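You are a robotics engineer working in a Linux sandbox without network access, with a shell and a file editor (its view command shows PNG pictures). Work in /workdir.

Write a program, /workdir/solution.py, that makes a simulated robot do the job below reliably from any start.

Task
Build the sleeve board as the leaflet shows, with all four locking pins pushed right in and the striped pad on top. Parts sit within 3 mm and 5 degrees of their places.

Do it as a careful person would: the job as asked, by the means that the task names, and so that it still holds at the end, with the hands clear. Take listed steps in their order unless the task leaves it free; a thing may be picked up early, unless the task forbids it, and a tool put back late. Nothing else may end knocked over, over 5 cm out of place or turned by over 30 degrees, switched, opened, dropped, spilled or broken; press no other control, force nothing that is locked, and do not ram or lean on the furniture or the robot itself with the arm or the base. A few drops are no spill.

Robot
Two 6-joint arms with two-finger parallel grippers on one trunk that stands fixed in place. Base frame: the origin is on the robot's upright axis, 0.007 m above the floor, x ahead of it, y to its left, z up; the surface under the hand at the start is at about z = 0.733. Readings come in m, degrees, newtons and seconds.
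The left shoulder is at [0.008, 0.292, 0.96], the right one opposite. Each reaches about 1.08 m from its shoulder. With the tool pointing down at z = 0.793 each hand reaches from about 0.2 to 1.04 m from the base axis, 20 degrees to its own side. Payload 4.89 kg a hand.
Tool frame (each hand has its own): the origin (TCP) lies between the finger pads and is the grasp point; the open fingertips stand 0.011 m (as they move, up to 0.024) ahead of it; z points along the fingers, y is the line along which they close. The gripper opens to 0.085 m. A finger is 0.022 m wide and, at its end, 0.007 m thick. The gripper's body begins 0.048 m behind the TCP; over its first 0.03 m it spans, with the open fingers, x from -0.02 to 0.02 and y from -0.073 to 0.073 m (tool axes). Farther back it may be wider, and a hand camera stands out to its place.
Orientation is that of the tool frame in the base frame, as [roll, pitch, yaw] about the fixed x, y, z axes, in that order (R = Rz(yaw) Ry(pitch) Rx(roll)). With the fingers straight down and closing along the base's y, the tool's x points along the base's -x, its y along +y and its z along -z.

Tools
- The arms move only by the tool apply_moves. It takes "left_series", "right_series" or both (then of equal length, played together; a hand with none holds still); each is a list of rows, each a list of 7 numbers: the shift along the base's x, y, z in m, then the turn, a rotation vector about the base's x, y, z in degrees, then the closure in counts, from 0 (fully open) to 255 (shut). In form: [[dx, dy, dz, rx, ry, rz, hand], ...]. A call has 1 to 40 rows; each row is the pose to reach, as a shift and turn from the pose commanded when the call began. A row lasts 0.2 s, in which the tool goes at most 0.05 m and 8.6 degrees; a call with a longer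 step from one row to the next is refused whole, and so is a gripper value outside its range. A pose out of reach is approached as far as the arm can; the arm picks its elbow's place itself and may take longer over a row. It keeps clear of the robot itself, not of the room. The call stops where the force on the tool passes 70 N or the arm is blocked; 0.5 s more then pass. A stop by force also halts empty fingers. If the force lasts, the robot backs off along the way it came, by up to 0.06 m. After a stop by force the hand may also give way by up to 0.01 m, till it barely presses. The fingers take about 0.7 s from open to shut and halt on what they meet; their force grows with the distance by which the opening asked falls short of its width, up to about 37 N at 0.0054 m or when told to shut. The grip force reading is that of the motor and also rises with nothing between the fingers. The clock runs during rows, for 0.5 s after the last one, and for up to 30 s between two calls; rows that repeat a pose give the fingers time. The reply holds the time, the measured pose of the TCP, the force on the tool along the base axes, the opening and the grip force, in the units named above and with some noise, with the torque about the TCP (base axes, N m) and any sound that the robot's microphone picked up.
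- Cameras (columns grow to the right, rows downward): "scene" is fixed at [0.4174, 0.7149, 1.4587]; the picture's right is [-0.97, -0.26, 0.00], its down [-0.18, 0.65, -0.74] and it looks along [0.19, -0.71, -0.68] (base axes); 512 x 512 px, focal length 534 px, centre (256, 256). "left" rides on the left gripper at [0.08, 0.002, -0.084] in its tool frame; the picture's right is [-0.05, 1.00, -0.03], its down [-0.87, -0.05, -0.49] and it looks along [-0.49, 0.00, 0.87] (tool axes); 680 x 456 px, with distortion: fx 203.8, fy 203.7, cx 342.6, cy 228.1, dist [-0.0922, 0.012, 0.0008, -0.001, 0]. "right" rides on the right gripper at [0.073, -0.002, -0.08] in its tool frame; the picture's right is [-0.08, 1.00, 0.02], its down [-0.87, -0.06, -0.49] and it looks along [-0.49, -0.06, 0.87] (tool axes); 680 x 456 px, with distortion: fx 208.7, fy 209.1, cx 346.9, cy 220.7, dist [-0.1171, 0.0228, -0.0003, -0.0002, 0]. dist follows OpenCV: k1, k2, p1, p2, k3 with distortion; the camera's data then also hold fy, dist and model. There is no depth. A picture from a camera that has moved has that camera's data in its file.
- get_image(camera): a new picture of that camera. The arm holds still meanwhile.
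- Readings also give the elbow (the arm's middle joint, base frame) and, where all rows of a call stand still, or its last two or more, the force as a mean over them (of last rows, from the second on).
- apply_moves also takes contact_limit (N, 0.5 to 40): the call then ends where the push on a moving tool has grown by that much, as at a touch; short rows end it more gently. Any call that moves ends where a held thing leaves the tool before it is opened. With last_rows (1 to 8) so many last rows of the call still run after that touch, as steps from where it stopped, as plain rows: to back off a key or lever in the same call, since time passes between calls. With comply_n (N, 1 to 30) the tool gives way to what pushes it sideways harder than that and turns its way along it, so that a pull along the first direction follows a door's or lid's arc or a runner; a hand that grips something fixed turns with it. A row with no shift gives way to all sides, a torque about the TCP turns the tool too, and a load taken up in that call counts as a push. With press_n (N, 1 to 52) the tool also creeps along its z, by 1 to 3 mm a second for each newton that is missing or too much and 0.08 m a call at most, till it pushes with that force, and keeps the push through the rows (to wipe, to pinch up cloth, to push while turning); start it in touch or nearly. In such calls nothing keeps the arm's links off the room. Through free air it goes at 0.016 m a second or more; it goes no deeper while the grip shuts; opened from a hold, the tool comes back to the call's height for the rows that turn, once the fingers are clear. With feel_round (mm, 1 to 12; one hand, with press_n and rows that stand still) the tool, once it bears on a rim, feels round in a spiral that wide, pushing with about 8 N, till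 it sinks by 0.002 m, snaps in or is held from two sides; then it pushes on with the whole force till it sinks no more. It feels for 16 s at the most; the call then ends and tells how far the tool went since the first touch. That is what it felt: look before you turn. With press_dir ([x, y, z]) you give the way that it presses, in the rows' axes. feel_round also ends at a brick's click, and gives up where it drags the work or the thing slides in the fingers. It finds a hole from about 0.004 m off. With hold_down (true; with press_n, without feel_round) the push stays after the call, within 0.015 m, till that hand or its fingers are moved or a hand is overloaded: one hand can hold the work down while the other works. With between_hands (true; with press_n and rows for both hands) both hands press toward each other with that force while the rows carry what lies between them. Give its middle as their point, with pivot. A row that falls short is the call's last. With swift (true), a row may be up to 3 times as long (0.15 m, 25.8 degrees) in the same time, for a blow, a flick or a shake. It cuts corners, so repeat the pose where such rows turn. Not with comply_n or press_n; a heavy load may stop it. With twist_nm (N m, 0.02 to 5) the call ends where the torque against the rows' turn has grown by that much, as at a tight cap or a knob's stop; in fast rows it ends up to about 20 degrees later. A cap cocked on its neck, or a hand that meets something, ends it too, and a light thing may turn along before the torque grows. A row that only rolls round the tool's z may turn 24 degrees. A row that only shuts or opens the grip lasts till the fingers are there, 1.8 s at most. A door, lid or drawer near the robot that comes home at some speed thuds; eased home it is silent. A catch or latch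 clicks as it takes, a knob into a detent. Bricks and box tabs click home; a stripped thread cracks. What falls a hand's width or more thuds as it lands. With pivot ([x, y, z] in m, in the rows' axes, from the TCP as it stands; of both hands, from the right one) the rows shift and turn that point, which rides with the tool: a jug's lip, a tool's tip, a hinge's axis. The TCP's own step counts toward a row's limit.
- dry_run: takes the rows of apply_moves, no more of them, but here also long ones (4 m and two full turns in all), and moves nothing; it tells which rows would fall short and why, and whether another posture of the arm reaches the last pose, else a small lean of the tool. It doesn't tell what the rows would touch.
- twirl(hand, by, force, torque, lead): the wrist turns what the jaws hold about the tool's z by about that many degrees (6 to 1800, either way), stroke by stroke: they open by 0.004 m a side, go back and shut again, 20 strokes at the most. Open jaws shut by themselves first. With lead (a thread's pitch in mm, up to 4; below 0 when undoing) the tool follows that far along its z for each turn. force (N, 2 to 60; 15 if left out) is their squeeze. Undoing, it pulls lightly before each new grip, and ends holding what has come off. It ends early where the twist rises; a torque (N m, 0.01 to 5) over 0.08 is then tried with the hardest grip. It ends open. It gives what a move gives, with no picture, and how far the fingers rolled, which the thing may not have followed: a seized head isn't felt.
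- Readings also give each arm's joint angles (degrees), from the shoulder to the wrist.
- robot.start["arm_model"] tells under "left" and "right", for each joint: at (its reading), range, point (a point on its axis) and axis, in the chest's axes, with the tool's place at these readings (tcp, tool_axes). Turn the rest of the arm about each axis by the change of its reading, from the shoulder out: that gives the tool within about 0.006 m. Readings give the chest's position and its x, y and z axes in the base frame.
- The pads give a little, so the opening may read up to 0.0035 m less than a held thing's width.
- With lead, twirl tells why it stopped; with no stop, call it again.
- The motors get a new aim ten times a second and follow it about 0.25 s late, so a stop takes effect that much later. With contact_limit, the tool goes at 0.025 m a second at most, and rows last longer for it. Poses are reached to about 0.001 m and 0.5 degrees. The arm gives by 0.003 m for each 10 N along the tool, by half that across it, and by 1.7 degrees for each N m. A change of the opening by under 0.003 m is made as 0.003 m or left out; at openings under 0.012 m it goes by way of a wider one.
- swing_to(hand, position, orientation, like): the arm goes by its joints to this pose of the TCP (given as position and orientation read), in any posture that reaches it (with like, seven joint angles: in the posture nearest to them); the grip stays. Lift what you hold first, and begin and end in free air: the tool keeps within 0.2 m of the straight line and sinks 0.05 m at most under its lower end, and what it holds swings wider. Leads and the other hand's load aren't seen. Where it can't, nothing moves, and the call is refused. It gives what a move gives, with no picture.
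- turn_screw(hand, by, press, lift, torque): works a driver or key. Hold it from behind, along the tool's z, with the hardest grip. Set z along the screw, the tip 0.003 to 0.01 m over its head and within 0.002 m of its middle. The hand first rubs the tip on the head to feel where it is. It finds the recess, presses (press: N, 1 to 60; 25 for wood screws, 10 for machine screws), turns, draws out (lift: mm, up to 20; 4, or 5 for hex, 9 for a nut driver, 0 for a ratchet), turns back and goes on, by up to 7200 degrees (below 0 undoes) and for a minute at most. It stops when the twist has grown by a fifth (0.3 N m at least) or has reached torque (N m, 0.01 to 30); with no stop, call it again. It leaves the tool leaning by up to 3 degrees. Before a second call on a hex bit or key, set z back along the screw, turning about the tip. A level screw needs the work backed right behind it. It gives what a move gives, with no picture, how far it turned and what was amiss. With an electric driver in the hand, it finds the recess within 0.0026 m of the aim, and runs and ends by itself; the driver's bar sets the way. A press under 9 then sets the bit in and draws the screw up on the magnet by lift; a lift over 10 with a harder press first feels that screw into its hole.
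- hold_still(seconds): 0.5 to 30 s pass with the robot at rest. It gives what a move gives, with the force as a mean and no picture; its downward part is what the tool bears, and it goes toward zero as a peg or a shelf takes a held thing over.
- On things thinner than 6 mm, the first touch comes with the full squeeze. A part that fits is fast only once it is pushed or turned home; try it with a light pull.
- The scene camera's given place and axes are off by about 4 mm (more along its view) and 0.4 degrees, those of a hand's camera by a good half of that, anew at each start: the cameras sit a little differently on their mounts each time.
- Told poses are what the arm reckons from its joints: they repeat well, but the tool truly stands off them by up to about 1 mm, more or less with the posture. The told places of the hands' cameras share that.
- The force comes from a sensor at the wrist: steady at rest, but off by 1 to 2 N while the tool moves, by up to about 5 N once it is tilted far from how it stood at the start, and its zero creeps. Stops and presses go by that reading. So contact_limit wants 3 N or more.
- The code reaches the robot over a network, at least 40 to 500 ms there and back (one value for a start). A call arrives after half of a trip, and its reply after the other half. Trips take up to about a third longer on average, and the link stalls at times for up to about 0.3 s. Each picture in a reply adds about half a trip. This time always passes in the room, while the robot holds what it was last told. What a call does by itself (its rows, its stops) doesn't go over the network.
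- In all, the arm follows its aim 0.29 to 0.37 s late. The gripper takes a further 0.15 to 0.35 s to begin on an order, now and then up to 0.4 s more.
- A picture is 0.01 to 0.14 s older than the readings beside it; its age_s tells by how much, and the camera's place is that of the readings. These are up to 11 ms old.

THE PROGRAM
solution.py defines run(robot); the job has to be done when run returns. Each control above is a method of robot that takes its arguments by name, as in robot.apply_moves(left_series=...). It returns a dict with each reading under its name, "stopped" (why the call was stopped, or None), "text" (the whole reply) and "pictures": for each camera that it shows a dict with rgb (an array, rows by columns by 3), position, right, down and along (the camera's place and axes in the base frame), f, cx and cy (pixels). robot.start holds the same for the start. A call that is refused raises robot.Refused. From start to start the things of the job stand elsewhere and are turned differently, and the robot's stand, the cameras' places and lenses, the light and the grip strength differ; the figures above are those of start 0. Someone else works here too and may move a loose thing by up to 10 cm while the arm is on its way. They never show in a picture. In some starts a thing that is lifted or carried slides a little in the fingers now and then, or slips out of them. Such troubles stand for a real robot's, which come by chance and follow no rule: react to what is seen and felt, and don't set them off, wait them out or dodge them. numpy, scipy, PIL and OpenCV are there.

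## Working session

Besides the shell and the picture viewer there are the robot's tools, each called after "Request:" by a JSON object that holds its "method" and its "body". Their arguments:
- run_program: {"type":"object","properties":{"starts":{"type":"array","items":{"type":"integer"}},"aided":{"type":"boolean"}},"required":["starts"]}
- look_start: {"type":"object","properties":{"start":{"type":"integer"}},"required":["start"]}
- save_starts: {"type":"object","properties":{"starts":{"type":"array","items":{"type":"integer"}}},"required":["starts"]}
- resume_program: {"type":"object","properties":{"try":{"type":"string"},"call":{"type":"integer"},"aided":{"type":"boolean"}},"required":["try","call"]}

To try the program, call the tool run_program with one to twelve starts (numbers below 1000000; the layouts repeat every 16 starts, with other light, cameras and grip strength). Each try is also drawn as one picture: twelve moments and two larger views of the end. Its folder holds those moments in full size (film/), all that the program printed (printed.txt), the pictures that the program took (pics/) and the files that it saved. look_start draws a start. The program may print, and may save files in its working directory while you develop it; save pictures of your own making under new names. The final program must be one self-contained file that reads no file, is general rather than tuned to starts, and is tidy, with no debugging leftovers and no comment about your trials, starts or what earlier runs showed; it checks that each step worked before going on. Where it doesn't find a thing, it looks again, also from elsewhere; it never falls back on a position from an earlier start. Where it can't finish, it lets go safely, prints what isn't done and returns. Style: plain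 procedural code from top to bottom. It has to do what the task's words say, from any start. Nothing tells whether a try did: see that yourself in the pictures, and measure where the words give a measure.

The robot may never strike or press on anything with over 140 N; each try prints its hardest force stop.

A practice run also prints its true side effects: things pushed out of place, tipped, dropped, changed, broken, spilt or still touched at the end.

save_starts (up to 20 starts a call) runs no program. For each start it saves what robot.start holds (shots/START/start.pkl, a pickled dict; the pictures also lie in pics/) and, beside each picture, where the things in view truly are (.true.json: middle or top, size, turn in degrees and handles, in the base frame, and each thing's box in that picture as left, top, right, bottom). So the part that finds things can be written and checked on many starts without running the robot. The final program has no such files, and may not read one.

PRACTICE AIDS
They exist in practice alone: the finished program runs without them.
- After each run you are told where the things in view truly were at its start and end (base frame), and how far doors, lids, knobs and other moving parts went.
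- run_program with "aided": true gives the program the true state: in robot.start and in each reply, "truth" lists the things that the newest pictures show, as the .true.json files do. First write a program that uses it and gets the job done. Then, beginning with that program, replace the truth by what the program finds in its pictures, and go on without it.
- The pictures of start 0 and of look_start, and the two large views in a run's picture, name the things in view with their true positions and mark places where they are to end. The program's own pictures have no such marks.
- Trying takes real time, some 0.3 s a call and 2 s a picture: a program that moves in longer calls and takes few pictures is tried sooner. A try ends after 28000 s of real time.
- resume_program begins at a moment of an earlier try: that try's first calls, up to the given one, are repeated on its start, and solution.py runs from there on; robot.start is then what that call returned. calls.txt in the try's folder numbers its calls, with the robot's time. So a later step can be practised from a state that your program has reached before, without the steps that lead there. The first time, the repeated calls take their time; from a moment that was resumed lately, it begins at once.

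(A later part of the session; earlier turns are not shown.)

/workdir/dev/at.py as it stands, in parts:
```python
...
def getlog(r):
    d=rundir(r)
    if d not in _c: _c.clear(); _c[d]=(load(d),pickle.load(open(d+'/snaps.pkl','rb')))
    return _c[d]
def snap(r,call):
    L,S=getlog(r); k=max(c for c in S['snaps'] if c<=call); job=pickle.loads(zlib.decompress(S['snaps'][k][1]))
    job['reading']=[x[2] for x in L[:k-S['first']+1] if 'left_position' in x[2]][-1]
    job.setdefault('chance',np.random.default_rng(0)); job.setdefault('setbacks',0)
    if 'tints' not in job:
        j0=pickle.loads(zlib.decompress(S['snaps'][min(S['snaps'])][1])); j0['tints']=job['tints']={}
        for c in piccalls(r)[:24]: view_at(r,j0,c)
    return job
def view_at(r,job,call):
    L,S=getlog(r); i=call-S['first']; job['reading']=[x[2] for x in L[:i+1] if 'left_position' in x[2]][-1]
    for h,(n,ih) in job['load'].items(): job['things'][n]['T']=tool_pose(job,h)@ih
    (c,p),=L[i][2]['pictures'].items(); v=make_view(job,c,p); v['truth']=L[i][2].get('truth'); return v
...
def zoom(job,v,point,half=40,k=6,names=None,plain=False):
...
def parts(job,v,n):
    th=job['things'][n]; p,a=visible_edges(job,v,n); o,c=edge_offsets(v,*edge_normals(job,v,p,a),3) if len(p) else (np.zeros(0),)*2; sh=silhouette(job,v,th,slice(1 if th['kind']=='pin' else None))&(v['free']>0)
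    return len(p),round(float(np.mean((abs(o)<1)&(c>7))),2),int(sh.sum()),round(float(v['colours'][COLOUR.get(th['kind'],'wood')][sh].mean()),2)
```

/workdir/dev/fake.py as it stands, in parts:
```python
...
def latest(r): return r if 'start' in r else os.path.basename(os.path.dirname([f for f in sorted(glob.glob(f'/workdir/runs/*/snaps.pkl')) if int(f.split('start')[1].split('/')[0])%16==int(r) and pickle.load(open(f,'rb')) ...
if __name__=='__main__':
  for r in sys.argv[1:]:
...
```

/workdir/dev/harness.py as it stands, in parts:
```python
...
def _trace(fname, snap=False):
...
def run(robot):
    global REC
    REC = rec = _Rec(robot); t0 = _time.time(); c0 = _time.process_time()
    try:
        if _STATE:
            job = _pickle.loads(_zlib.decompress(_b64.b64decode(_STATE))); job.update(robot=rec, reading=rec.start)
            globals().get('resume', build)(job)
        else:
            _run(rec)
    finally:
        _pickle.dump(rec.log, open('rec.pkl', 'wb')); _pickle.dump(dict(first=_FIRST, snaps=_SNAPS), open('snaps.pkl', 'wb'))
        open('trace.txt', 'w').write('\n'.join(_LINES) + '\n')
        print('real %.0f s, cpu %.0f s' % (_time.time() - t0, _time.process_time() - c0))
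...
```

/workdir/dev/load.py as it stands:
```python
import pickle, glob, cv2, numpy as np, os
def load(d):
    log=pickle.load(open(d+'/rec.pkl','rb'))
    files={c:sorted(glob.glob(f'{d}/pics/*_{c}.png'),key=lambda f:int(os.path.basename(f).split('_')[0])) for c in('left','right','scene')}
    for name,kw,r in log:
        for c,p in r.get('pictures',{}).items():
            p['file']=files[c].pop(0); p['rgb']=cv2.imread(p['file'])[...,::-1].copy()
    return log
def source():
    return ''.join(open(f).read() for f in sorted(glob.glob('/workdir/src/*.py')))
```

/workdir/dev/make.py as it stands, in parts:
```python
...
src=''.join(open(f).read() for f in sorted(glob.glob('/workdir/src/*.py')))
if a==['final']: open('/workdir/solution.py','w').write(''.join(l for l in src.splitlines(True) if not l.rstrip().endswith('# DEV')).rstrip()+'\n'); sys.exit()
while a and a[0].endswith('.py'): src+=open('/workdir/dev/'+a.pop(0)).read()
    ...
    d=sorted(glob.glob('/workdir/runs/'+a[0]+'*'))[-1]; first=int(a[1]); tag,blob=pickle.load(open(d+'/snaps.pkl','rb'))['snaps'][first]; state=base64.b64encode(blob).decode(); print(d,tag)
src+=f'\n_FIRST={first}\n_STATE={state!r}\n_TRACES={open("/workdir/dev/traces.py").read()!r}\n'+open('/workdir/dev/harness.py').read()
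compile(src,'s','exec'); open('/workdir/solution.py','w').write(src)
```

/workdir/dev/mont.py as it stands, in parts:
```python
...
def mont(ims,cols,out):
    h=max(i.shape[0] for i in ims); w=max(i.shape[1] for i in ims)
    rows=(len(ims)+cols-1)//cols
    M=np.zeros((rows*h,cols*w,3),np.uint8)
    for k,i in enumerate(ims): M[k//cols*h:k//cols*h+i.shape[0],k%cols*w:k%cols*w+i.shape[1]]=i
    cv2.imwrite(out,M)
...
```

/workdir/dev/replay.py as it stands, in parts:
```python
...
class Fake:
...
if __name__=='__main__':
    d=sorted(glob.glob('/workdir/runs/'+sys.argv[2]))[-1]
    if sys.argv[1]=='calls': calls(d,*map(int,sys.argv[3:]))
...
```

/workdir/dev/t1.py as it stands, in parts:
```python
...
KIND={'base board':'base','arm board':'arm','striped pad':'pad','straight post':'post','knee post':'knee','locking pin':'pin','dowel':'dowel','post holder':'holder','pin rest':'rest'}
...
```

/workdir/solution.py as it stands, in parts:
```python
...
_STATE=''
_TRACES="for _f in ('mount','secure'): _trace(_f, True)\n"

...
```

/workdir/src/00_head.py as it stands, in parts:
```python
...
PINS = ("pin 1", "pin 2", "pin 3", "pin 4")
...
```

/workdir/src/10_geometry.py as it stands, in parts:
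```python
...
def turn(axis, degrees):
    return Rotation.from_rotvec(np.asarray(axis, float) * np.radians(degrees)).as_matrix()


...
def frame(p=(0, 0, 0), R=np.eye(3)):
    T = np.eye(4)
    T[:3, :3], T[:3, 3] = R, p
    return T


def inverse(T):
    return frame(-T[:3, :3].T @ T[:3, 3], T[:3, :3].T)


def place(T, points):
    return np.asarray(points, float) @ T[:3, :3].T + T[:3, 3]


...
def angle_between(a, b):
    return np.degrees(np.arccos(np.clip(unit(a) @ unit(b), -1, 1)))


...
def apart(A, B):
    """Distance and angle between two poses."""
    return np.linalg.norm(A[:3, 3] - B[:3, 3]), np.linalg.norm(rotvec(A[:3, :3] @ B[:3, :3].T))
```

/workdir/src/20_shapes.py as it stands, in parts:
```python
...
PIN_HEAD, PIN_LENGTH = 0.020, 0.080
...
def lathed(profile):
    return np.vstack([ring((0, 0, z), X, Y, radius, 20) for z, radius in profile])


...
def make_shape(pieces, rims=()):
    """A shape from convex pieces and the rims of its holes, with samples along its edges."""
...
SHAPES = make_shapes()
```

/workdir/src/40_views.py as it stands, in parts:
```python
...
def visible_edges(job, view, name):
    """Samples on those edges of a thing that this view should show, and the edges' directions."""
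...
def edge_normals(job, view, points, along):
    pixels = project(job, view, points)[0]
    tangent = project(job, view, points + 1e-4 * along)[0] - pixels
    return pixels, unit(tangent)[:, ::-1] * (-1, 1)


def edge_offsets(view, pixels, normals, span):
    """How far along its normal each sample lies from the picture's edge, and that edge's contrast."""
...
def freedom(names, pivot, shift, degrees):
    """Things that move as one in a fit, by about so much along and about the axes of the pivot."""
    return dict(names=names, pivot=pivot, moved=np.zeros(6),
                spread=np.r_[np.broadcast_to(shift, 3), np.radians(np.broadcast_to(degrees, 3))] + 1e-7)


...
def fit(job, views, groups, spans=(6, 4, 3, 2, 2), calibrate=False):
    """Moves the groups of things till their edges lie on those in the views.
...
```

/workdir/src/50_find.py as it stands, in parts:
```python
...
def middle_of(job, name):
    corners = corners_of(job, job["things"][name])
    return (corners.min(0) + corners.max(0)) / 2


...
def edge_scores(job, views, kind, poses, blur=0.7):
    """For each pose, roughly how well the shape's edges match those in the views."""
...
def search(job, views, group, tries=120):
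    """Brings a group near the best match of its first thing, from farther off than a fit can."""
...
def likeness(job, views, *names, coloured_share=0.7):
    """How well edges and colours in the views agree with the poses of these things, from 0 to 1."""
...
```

View /workdir/v/a.png

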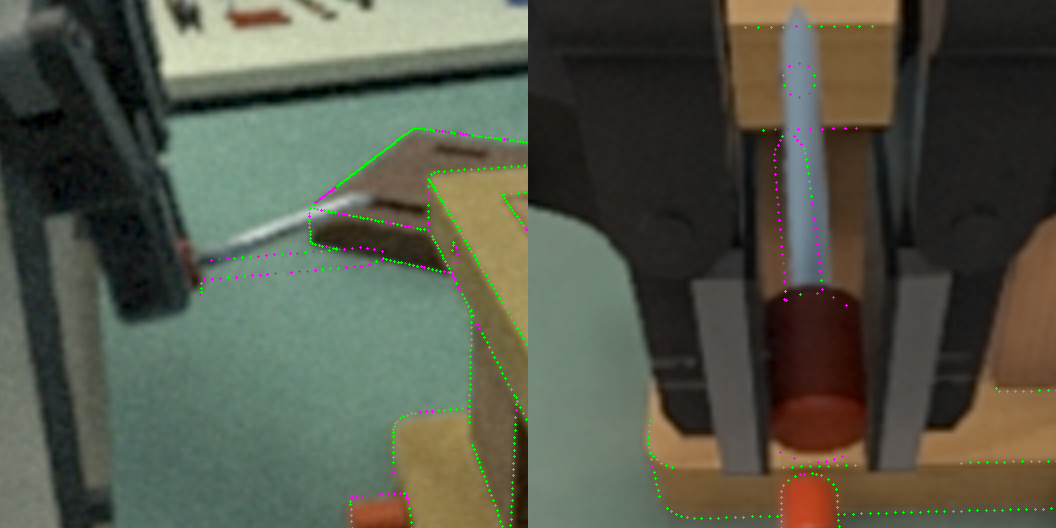

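```bash
cd /workdir/dev && export OPENBLAS_NUM_THREADS=1; cat > traces.py <<'E'
for _f in ('mount','secure'): _trace(_f, True)
_CASES = []
_take_view, _refit = take_view, refit
def take_view(job, hand):
    view = _take_view(job, hand); view['call'] = _FIRST + len(REC.log) - 1; return view
def refit(job, views, group, *a, **k):
    keep = copy.deepcopy({k: job[k] for k in ('things', 'load', 'built')}); g = copy.deepcopy(group)
    r = _refit(job, views, group, *a, **k)
    _CASES.append((keep, [v.get('call') for v in views], g, job['things'][group['names'][0]]['T'], r)); return r
E
sed -i "s/dict(first=_FIRST, snaps=_SNAPS)/dict(first=_FIRST, snaps=_SNAPS, cases=_CASES)/" harness.py
cat > cases.py <<'E'
"""adds refit cases to old runs by replaying them"""
from replay import *
import re
for r in sys.argv[1:]:
    d='/workdir/runs/'+r; src=open(d+'/solution.py').read(); src=re.sub(r'^_TRACES=.*$',lambda m:'_TRACES='+repr(open('/workdir/dev/traces.py').read()),src,flags=re.M)
    os.makedirs('/tmp/r'+r,exist_ok=True); os.chdir('/tmp/r'+r); ns={}; exec(src,ns); L=load(d)
    try:
        with contextlib.redirect_stdout(io.StringIO()): ns['run'](Fake(L,260 if r in('024_start2006','024_start26') else 9999))
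    except Stop: pass
    S=pickle.load(open(d+'/snaps.pkl','rb')); S['cases']=ns['_CASES']; pickle.dump(S,open(d+'/snaps.pkl','wb')); print(r,len(S['cases']),flush=True)
E
(python3 cases.py 024_start2006 024_start28 023_start1 023_start4 > /tmp/a 2>&1 &  python3 cases.py 024_start26 024_start1003 023_start5 023_start11 > /tmp/b 2>&1; wait); cat /tmp/a /tmp/b
```

```text
024_start2006 37
024_start28 40
023_start1 42
023_start4 42
024_start26 26
024_start1003 45
023_start5 42
023_start11 42
```

```bash
cd /workdir/dev && export OPENBLAS_NUM_THREADS=1; cat > bench.py <<'E'
from at import *
t1.say=lambda *a:None
def cases(r):
    L,S=getlog(r); job=snap(r,9999)
    for keep,calls,g,T,ok in S['cases']:
        if not calls: continue
        job.update(copy.deepcopy(keep)); ld=job['load']; job['load']={}; vs=[view_at(r,job,c) for c in calls]; job['load']=ld; yield job,vs,g,T,calls
def grain(v):
    s=cv2.blur(v['lens']['rgb'].astype(np.float32),(3,1)); d=np.linalg.norm(s[2:]-s[:-2],axis=2)[v['free'][1:-1]>0]; return np.median(d)
def raw(job,vs,n):
    o=[]
    for v in vs:
        p,a=visible_edges(job,v,n)
        if len(p): o.append((*edge_offsets(v,*edge_normals(job,v,p,a),3),grain(v)))
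    return o
def err(job,vs,n):
    th=job['things'][n]; c=SHAPES[th['kind']]['corners']; m=place(th['T'],(c.min(0)+c.max(0))/2*job['scale'])
    return min([np.linalg.norm(m-t['centre']) for v in vs for t in v['truth'] if KIND.get(t['name'])==th['kind']],default=0)
if __name__=='__main__':
  out=[]; rng=np.random.default_rng(0)
  for r in sys.argv[2:]:
    for job,vs,g,T,calls in cases(r):
        n=g['names'][0]
        if n in job['built']: continue
        th=job['things'][n]; th['T']=T; held=bool(job['load'])
        fit(job,vs,[dict(g)])
        if err(job,vs,n)>.004: print('skip',r,calls,n,err(job,vs,n)); continue
        out.append((r,calls,th['kind'],held,1,raw(job,vs,n)))
        for k in range(3):
            P=g['pivot']; D=frame((.006*rng.normal(),0,.004*rng.normal()),turn(Y,rng.choice([-1,1])*rng.uniform(10,25))) if held else frame(turn(Z,rng.random()*360)@X*rng.uniform(.01,.05),turn(Z,5*rng.normal()))
            th['T']=P@D@inverse(P)@T; fit(job,vs,[dict(g,pivot=P@D)]); d=apart(T,th['T'])
            if d[0]>.004 or d[1]>6: out.append((r,calls,th['kind'],held,0,raw(job,vs,n)))
  pickle.dump(out,open(sys.argv[1],'wb'))
E
(python3 bench.py /tmp/b1.pkl 024_start2006 024_start28 023_start1 023_start4 > /tmp/a 2>&1 &  python3 bench.py /tmp/b2.pkl 024_start26 024_start1003 023_start5 023_start11 > /tmp/b 2>&1; wait); cat /tmp/a /tmp/b
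cat > bench2.py <<'E'
import pickle,numpy as np
D=pickle.load(open('/tmp/b1.pkl','rb'))+pickle.load(open('/tmp/b2.pkl','rb'))
def ev(label,thr,agg='pool'):
    o=[]
    for held in (0,1):
      for k in 'post knee arm pad pin dowel'.split():
        R=[[],[]]
        for r,c,kind,h,pos,raw in D:
            if kind==k and h==held:
                hits=[(abs(a)<1+(k=='pin'))&(b>thr(g)) for a,b,g in raw]; n=sum(map(len,hits)); p=sum(x.sum() for x in hits)/max(n,10)
                R[pos].append(p if agg=='pool' else min([(x.sum()+10*p)/(len(x)+10) for x in hits],default=0))
        o.append('%s %d,%d|%d,%d'%(k[:3].upper() if held else k[:3],*100*np.percentile(R[1],(0,20)),*100*np.percentile(R[0],(100,85))))
    print(label,' '.join(o))
if __name__=='__main__':
  print(np.percentile([g for d in D for _,_,g in d[5]],(0,10,50,90,100)))
  ev('7     ',lambda g:7)
  for a,b in ((2,1),(2,1.5),(1,2),(3,1.5),(2,2.5)): ev(f'{a}+{b}g',lambda g:a+b*g)
  ev('min   ',lambda g:2+1.5*g,'min')
E
python3 bench2.py
```

```text
skip 024_start2006 [172] pin 3 0.010697459933907489
skip 024_start2006 [179, 180] pin 3 0.0041761463188783364
skip 024_start2006 [193] pin 3 0.010656490428858625
skip 024_start2006 [214] pin 3 0.00973225046690418
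skip 024_start2006 [221, 222] pin 3 0.006877942850108007
skip 023_start1 [97, 98] pin 1 0.007447129393862739
skip 023_start1 [131, 132] pin 2 0.00523532878360363
skip 024_start1003 [165, 166] pin 3 0.004818855853621095
skip 023_start11 [254, 255] dowel 1 0.004494825569437472
[1.24722052 1.56347418 2.51660848 3.84418726 4.84194756]
7      pos 75,79|32,21 kne 69,72|41,20 arm 100,100|55,24 pad 91,92|33,23 pin 72,84|76,53 dow 66,79|35,20 POS 71,76|41,36 KNE 75,78|34,30 ARM 93,94|36,26 PAD 78,86|38,29 PIN 68,78|87,73 DOW 69,79|80,64
2+1g pos 75,79|39,31 kne 70,72|50,34 arm 100,100|59,38 pad 91,92|35,33 pin 72,84|81,65 dow 66,79|40,36 POS 72,78|50,42 KNE 77,79|40,36 ARM 93,94|41,35 PAD 78,86|42,35 PIN 68,78|87,78 DOW 72,80|84,68
2+1.5g pos 75,79|32,23 kne 70,72|47,26 arm 100,100|57,31 pad 91,92|34,27 pin 72,84|78,55 dow 66,79|38,19 POS 71,75|38,37 KNE 75,78|34,32 ARM 93,93|34,31 PAD 77,86|39,32 PIN 68,78|85,74 DOW 72,79|84,65
1+2g pos 74,79|31,23 kne 70,72|47,27 arm 100,100|57,30 pad 91,92|33,27 pin 72,84|78,54 dow 66,79|40,18 POS 70,74|37,35 KNE 74,77|34,31 ARM 92,93|34,29 PAD 77,86|39,31 PIN 68,78|85,72 DOW 69,79|84,65
3+1.5g pos 74,78|31,20 kne 69,72|44,21 arm 100,100|55,26 pad 91,92|32,22 pin 72,84|76,48 dow 66,79|38,13 POS 69,74|36,34 KNE 73,77|33,29 ARM 92,93|30,28 PAD 76,86|36,29 PIN 68,78|85,72 DOW 69,79|84,64
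2+2.5g pos 74,77|29,18 kne 68,72|43,18 arm 100,100|55,23 pad 91,92|30,20 pin 72,84|76,43 dow 64,79|35,8 POS 65,71|34,31 KNE 69,74|31,28 ARM 91,92|28,23 PAD 73,86|35,27 PIN 66,78|85,68 DOW 66,76|80,63
min    pos 75,79|32,23 kne 70,72|47,26 arm 100,100|57,31 pad 91,92|34,27 pin 72,84|78,55 dow 66,79|38,19 POS 64,71|33,32 KNE 64,71|33,30 ARM 91,92|33,30 PAD 71,83|32,26 PIN 58,66|76,64 DOW 61,73|77,60
```

```bash
cd /workdir/dev && export OPENBLAS_NUM_THREADS=1; rm ../v/a.png; python3 - <<'E'
from bench import *
ims=[]
for r,cs in (('023_start1',(98,132)),('024_start1003',(166,))):
    for job,vs,g,T,calls in cases(r):
        if calls[-1] in cs and g['names'][0] in PINS:
            n=g['names'][0]; T0=job['things'][n]['T']; job['things'][n]['T']=T
            t=min((t for v in vs for t in v['truth'] if t['name']=='locking pin'),key=lambda t:np.linalg.norm(t['centre']-T[:3,3]))
            print(r,calls,[(place(A,(0,0,.04*job['scale']))-t['centre'])*1000 for A in (T0,T)],t['tilt'],T[2,2],[grain(v) for v in vs])
            ims+=[zoom(job,v,middle_of(job,n),50,3,plain=p,names=[n]) for v in vs for p in (1,0)]
        if calls[-1]>max(cs): break
mont(ims,4,'/workdir/v/a.png')
E
```

```text
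023_start1 [97, 98] [array([-0.98,  0.09, -0.35]), array([-7.39,  0.95, -0.12])] 90 0.024328502693494625 [np.float32(1.9436524), np.float32(1.9436498)]
023_start1 [131, 132] [array([0.25, 0.25, 0.31]), array([-5.3 ,  1.57,  3.08])] 89 -0.020426298676543886 [np.float32(2.134378), np.float32(1.9720274)]
024_start1003 [165, 166] [array([-1.39, -0.27, -0.21]), array([-4.81,  1.05,  3.26])] 90 -0.044023033605690376 [np.float32(3.696845), np.float32(3.0912082)]
```

View /workdir/v/a.png

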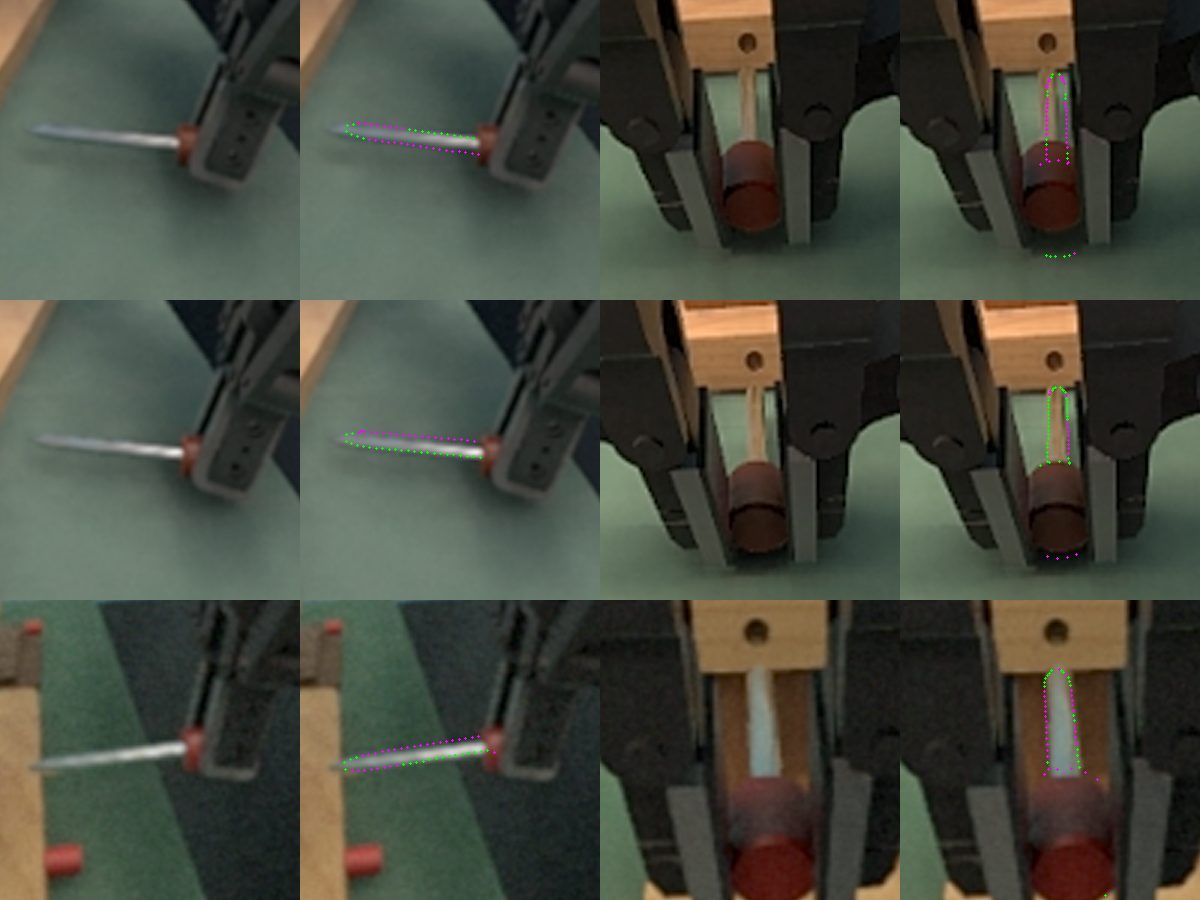

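```bash
cd /workdir/dev && export OPENBLAS_NUM_THREADS=1; cat > bench3.py <<'E'
"""dump held-part cases with small crops of state"""
from bench import *
kind=sys.argv[1]; out=[]
for r in sys.argv[2:]:
    L,S=getlog(r); S['cases']=[c for c in S['cases'] if c[0]['load'] and c[2]['names'][0].startswith(kind)]
    for job,vs,g,T,calls in cases(r):
        n=g['names'][0]
        if err(job,vs,n)<.0022 and len(vs)==2:
            for v in vs: v.pop('pad_edges')
            out.append(zlib.compress(pickle.dumps((r,calls,{k:x for k,x in job.items() if k not in('reading','bare','top','clutter','workplace')},vs,g)),1))
pickle.dump(out,open(f'/tmp/held_{kind}.pkl','wb')); print(kind,len(out))
E
R="024_start2006 024_start28 023_start1 023_start4 024_start26 024_start1003 023_start5 023_start11"; python3 bench3.py pin $R & python3 bench3.py dowel $R; wait
cat > bench4.py <<'E'
from bench import *
import t1 as M,time
def test(kind,label,est,angles=(0,6,-12,20,-20)):
    rng=np.random.default_rng(1); E=[]; t0=time.time()
    for blob in pickle.load(open(f'/tmp/held_{kind}.pkl','rb')):
        r,calls,job,vs,g=pickle.loads(zlib.decompress(blob)); n=g['names'][0]; th=job['things'][n]; T=th['T']; P=g['pivot']; row=[]
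        for v in vs: v['grain']=grain(v)
        for a in angles:
            th['T']=P@frame((a!=0)*rng.normal(size=3)*(.003,0,.002),turn(Y,a))@inverse(P)@T; ok=est(job,vs,n,P)
            tip=(0,0,.08*job['scale']) if kind=='pin' else (0,0,-.013*np.sign(T[2,2])); e=place(inverse(T)@th['T'],tip)-tip
            row.append((np.hypot(*e[:2])*1e3,abs(e[2])*1e3,angle_between(T[:3,2],th['T'][:3,2]),ok))
        E.append(row)
    E=np.array(E); bad=(E[...,0]>3)|(E[...,2]>6)
    print(label,'still p50/p90/max side,axial,deg',*[np.percentile(E[:,0,k],(50,90,100)).round(1) for k in range(3)],'| moved p90',np.percentile(E[:,1:,:3],90,(0,1)).round(1),'bad',bad.sum(0),'bad&ok',(bad&(E[...,3]>0)).sum(),'good&rej',(~bad&(E[...,3]==0)).sum(),'%ds'%(time.time()-t0),flush=True)
def A(job,vs,n,P): return refit(job,vs,freedom([n],P,(0.004,0.0003,0.004),(0.4,6,0.4)))
if __name__=='__main__': test(sys.argv[1],'A',A)
E
python3 bench4.py pin & python3 bench4.py dowel; wait
```

```text
dowel 12
pin 27
A still p50/p90/max side,axial,deg [0.6 1.1 1.3] [0.4 1.3 2.6] [1.6 2.9 3.4] | moved p90 [10.4  3.7 20. ] bad [ 0  1  3  8 11] bad&ok 7 good&rej 0 7s
A still p50/p90/max side,axial,deg [0.7 1.3 2.8] [0.6 2.4 7.3] [0.6 1.8 3.5] | moved p90 [7.  5.7 7. ] bad [ 0 11  4  6  5] bad&ok 17 good&rej 2 27s
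```

```bash
cd /workdir/dev && export OPENBLAS_NUM_THREADS=1; cat > bench5.py <<'E'
from bench4 import *
def graded(job,vs,n,tol,sat):
    o=[]
    for v in vs:
        p,a=visible_edges(job,v,n)
        if len(p): f,c=edge_offsets(v,*edge_normals(job,v,p,a),3); o+=list(np.exp(-.5*(f/tol)**2)*np.clip((c-1.5*v['grain'])/sat,0,1))
    return sum(o)/max(len(o),10)
def mk(tries=200,deg=12,tol=1.2,sat=15,pen=.03,starts=(),es=0):
    def est(job,vs,n,P):
        th=job['things'][n]; T0=th['T']; res=[]
        for k in (None,0,*starts):
            th['T']=T0 if not k else P@frame(R=turn(Y,k))@inverse(P)@T0; g=freedom([n],P,(0.004,0.0003,0.004),(0.4,deg,0.4))
            if k is not None: search(job,vs,g,tries)
            fit(job,vs,[dict(g,pivot=th['T']@inverse(T0)@P)],(4,3,2,2) if k is not None else (6,4,3,2,2))
            q=edge_scores(job,vs,th['kind'],[th['T']],.7)[0]/20 if es else graded(job,vs,n,tol,sat)
            res.append((q-pen*(k is not None),likeness(job,vs,n,coloured_share=0),th['T']))
        q,l,th['T']=max(res,key=lambda r:r[0]); return l>.55
    return est
if __name__=='__main__':
  k=sys.argv[1]
  test(k,'B',mk())
  test(k,'C',mk(120,8,starts=(-16,16)))
  test(k,'D',mk(120,8,starts=(-16,16),es=1))
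  if k=='pin':
    for rad in (.003,.0026):
      SHAPES['pin']=make_shape([lathed([(0,.0079),(.02,.0079)]),lathed([(PIN_HEAD,rad),(0.073,rad),(PIN_LENGTH, 0.001)])])
      test(k,'E%g'%rad,mk(120,8,starts=(-16,16)))
E
python3 bench5.py pin > /tmp/a & python3 bench5.py dowel; wait; cat /tmp/a
```

```text
B still p50/p90/max side,axial,deg [0.6 1.1 1.5] [0.4 2.5 3.6] [1.8 3.4 3.6] | moved p90 [13.4 10.4 25.6] bad [0 1 4 6 5] bad&ok 6 good&rej 0 10s
C still p50/p90/max side,axial,deg [0.6 1.1 1.3] [0.4 1.3 2.7] [1.8 3.  3.5] | moved p90 [10.6 12.3 18.5] bad [0 1 2 5 3] bad&ok 7 good&rej 0 23s
D still p50/p90/max side,axial,deg [ 0.6  1.6 14.1] [0.4 4.1 9.2] [ 1.7 11.2 26.9] | moved p90 [13.9 13.5 23.3] bad [2 3 3 5 3] bad&ok 6 good&rej 0 17s
B still p50/p90/max side,axial,deg [0.6 1.5 3.2] [0.7 1.2 3.4] [0.6 1.5 2.5] | moved p90 [3.1 5.  3.1] bad [1 7 3 1 3] bad&ok 15 good&rej 0 34s
C still p50/p90/max side,axial,deg [0.6 1.8 2.8] [0.7 1.5 2.8] [0.6 1.8 4.9] | moved p90 [3.3 4.2 3. ] bad [0 8 1 1 2] bad&ok 12 good&rej 0 50s
D still p50/p90/max side,axial,deg [0.8 2.2 2.9] [0.7 3.  6.6] [0.6 1.6 2.4] | moved p90 [2.4 4.7 2.7] bad [0 3 3 0 1] bad&ok 7 good&rej 0 46s
E0.003 still p50/p90/max side,axial,deg [0.8 1.8 3.5] [1.2 3.2 7. ] [0.6 1.7 8.9] | moved p90 [2.6 4.4 2.4] bad [2 4 1 0 3] bad&ok 10 good&rej 0 50s
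E0.0026 still p50/p90/max side,axial,deg [0.9 1.9 3.5] [1.2 3.1 7.1] [0.8 2.2 4.4] | moved p90 [2.5 6.  3.5] bad [1 4 3 3 1] bad&ok 12 good&rej 0 51s
```

```bash
cd /workdir/dev && export OPENBLAS_NUM_THREADS=1; rm ../v/a.png; python3 - <<'E'
from bench5 import *
est=mk(120,8,starts=(-16,16)); ims=[]; rng=np.random.default_rng(1)
for blob in pickle.load(open(f'/tmp/held_dowel.pkl','rb')):
    r,calls,job,vs,g=pickle.loads(zlib.decompress(blob)); n=g['names'][0]; th=job['things'][n]; T=th['T']; P=g['pivot']; done=0
    for v in vs: v['grain']=grain(v)
    for a in (20,-20):
        th['T']=P@frame(rng.normal(size=3)*(.003,0,.002),turn(Y,a))@inverse(P)@T; ok=est(job,vs,n,P); d=apart(T,th['T'])
        if (d[0]>.004 or d[1]>6) and not done and len(ims)<16:
            done=1; W=th['T']; o=[]
            for th['T'] in (T,W): ims+=[zoom(job,v,T[:3,3],40,3,names=[n]) for v in vs]; o+=[round(graded(job,vs,n,1.2,15),2),[parts(job,v,n) for v in vs]]
            print(r,ok,*o)
mont(ims,4,'/workdir/v/a.png')
E
```

```text
024_start28 False 0.55 [(15, 0.47, 87, 1.0), (21, 0.76, 650, 0.98)] 0.44 [(30, 0.4, 196, 1.0), (41, 0.49, 638, 1.0)]
023_start4 False 0.36 [(16, 0.31, 72, 1.0), (15, 0.4, 484, 1.0)] 0.52 [(21, 0.52, 119, 0.96), (23, 0.57, 764, 1.0)]
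023_start5 True 0.71 [(15, 0.8, 50, 1.0), (14, 0.5, 403, 1.0)] 0.61 [(14, 0.86, 42, 1.0), (19, 0.42, 474, 0.82)]
023_start11 False 0.55 [(16, 0.5, 78, 1.0), (18, 0.5, 475, 0.98)] 0.52 [(15, 0.4, 42, 0.9), (20, 0.6, 626, 0.98)]
```

View /workdir/v/a.png

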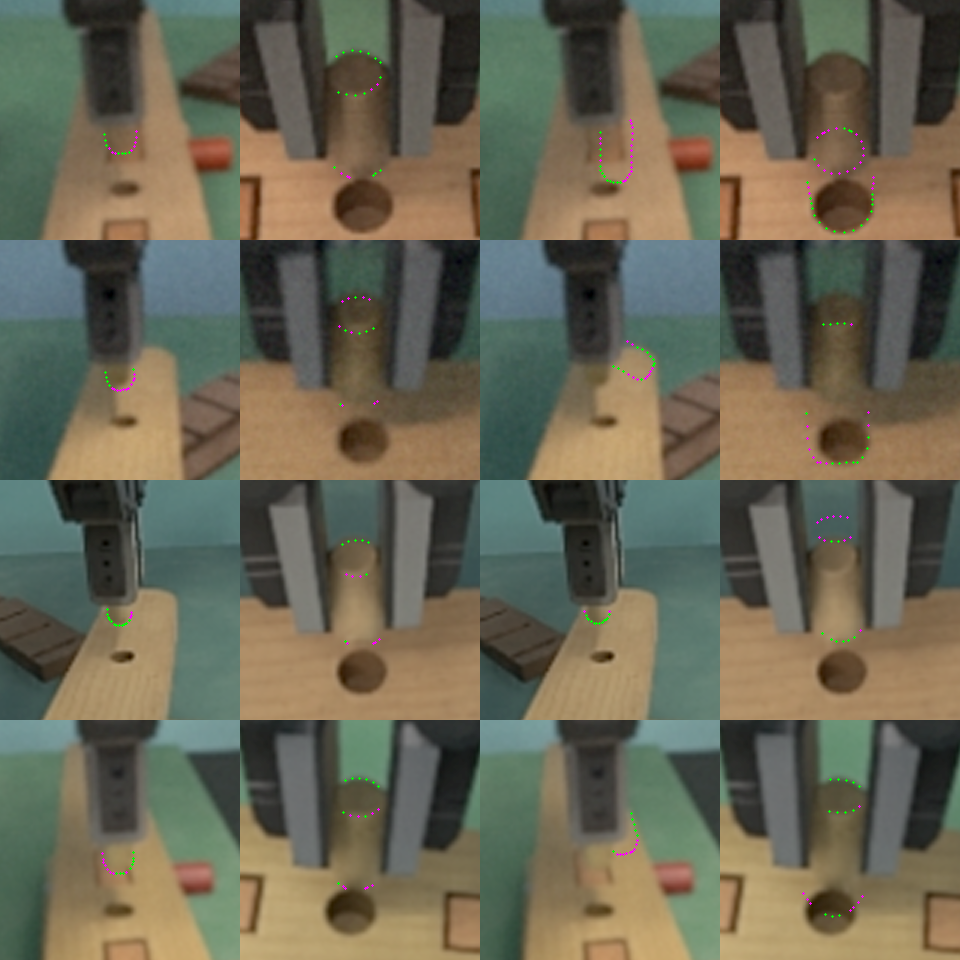

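```bash
cd /workdir; wc -l src/*; ls dev
```

```text
   23 src/00_head.py
   55 src/10_geometry.py
  111 src/20_shapes.py
  104 src/30_arms.py
  245 src/40_views.py
  315 src/50_find.py
  220 src/60_moves.py
  166 src/70_survey.py
  285 src/80_handle.py
  320 src/85_mount.py
   52 src/90_run.py
 1896 total
at.py
base0.py
bench.py
bench2.py
bench3.py
bench4.py
bench5.py
brace.py
brace2.py
calls.py
cam.py
cases.py
ed.py
exp1.py
exp2.py
exp3.py
exp4.py
fake.py
geofit.py
harness.py
jumps.py
lineup.py
load.py
make.py
mont.py
pins.py
replay.py
rules.py
show.py
t1.py
t2.py
t3.py
t4.py
t5.py
t6.py
t7.py
tints.py
tints2.py
top.py
tr
traces.py
truth.py
```

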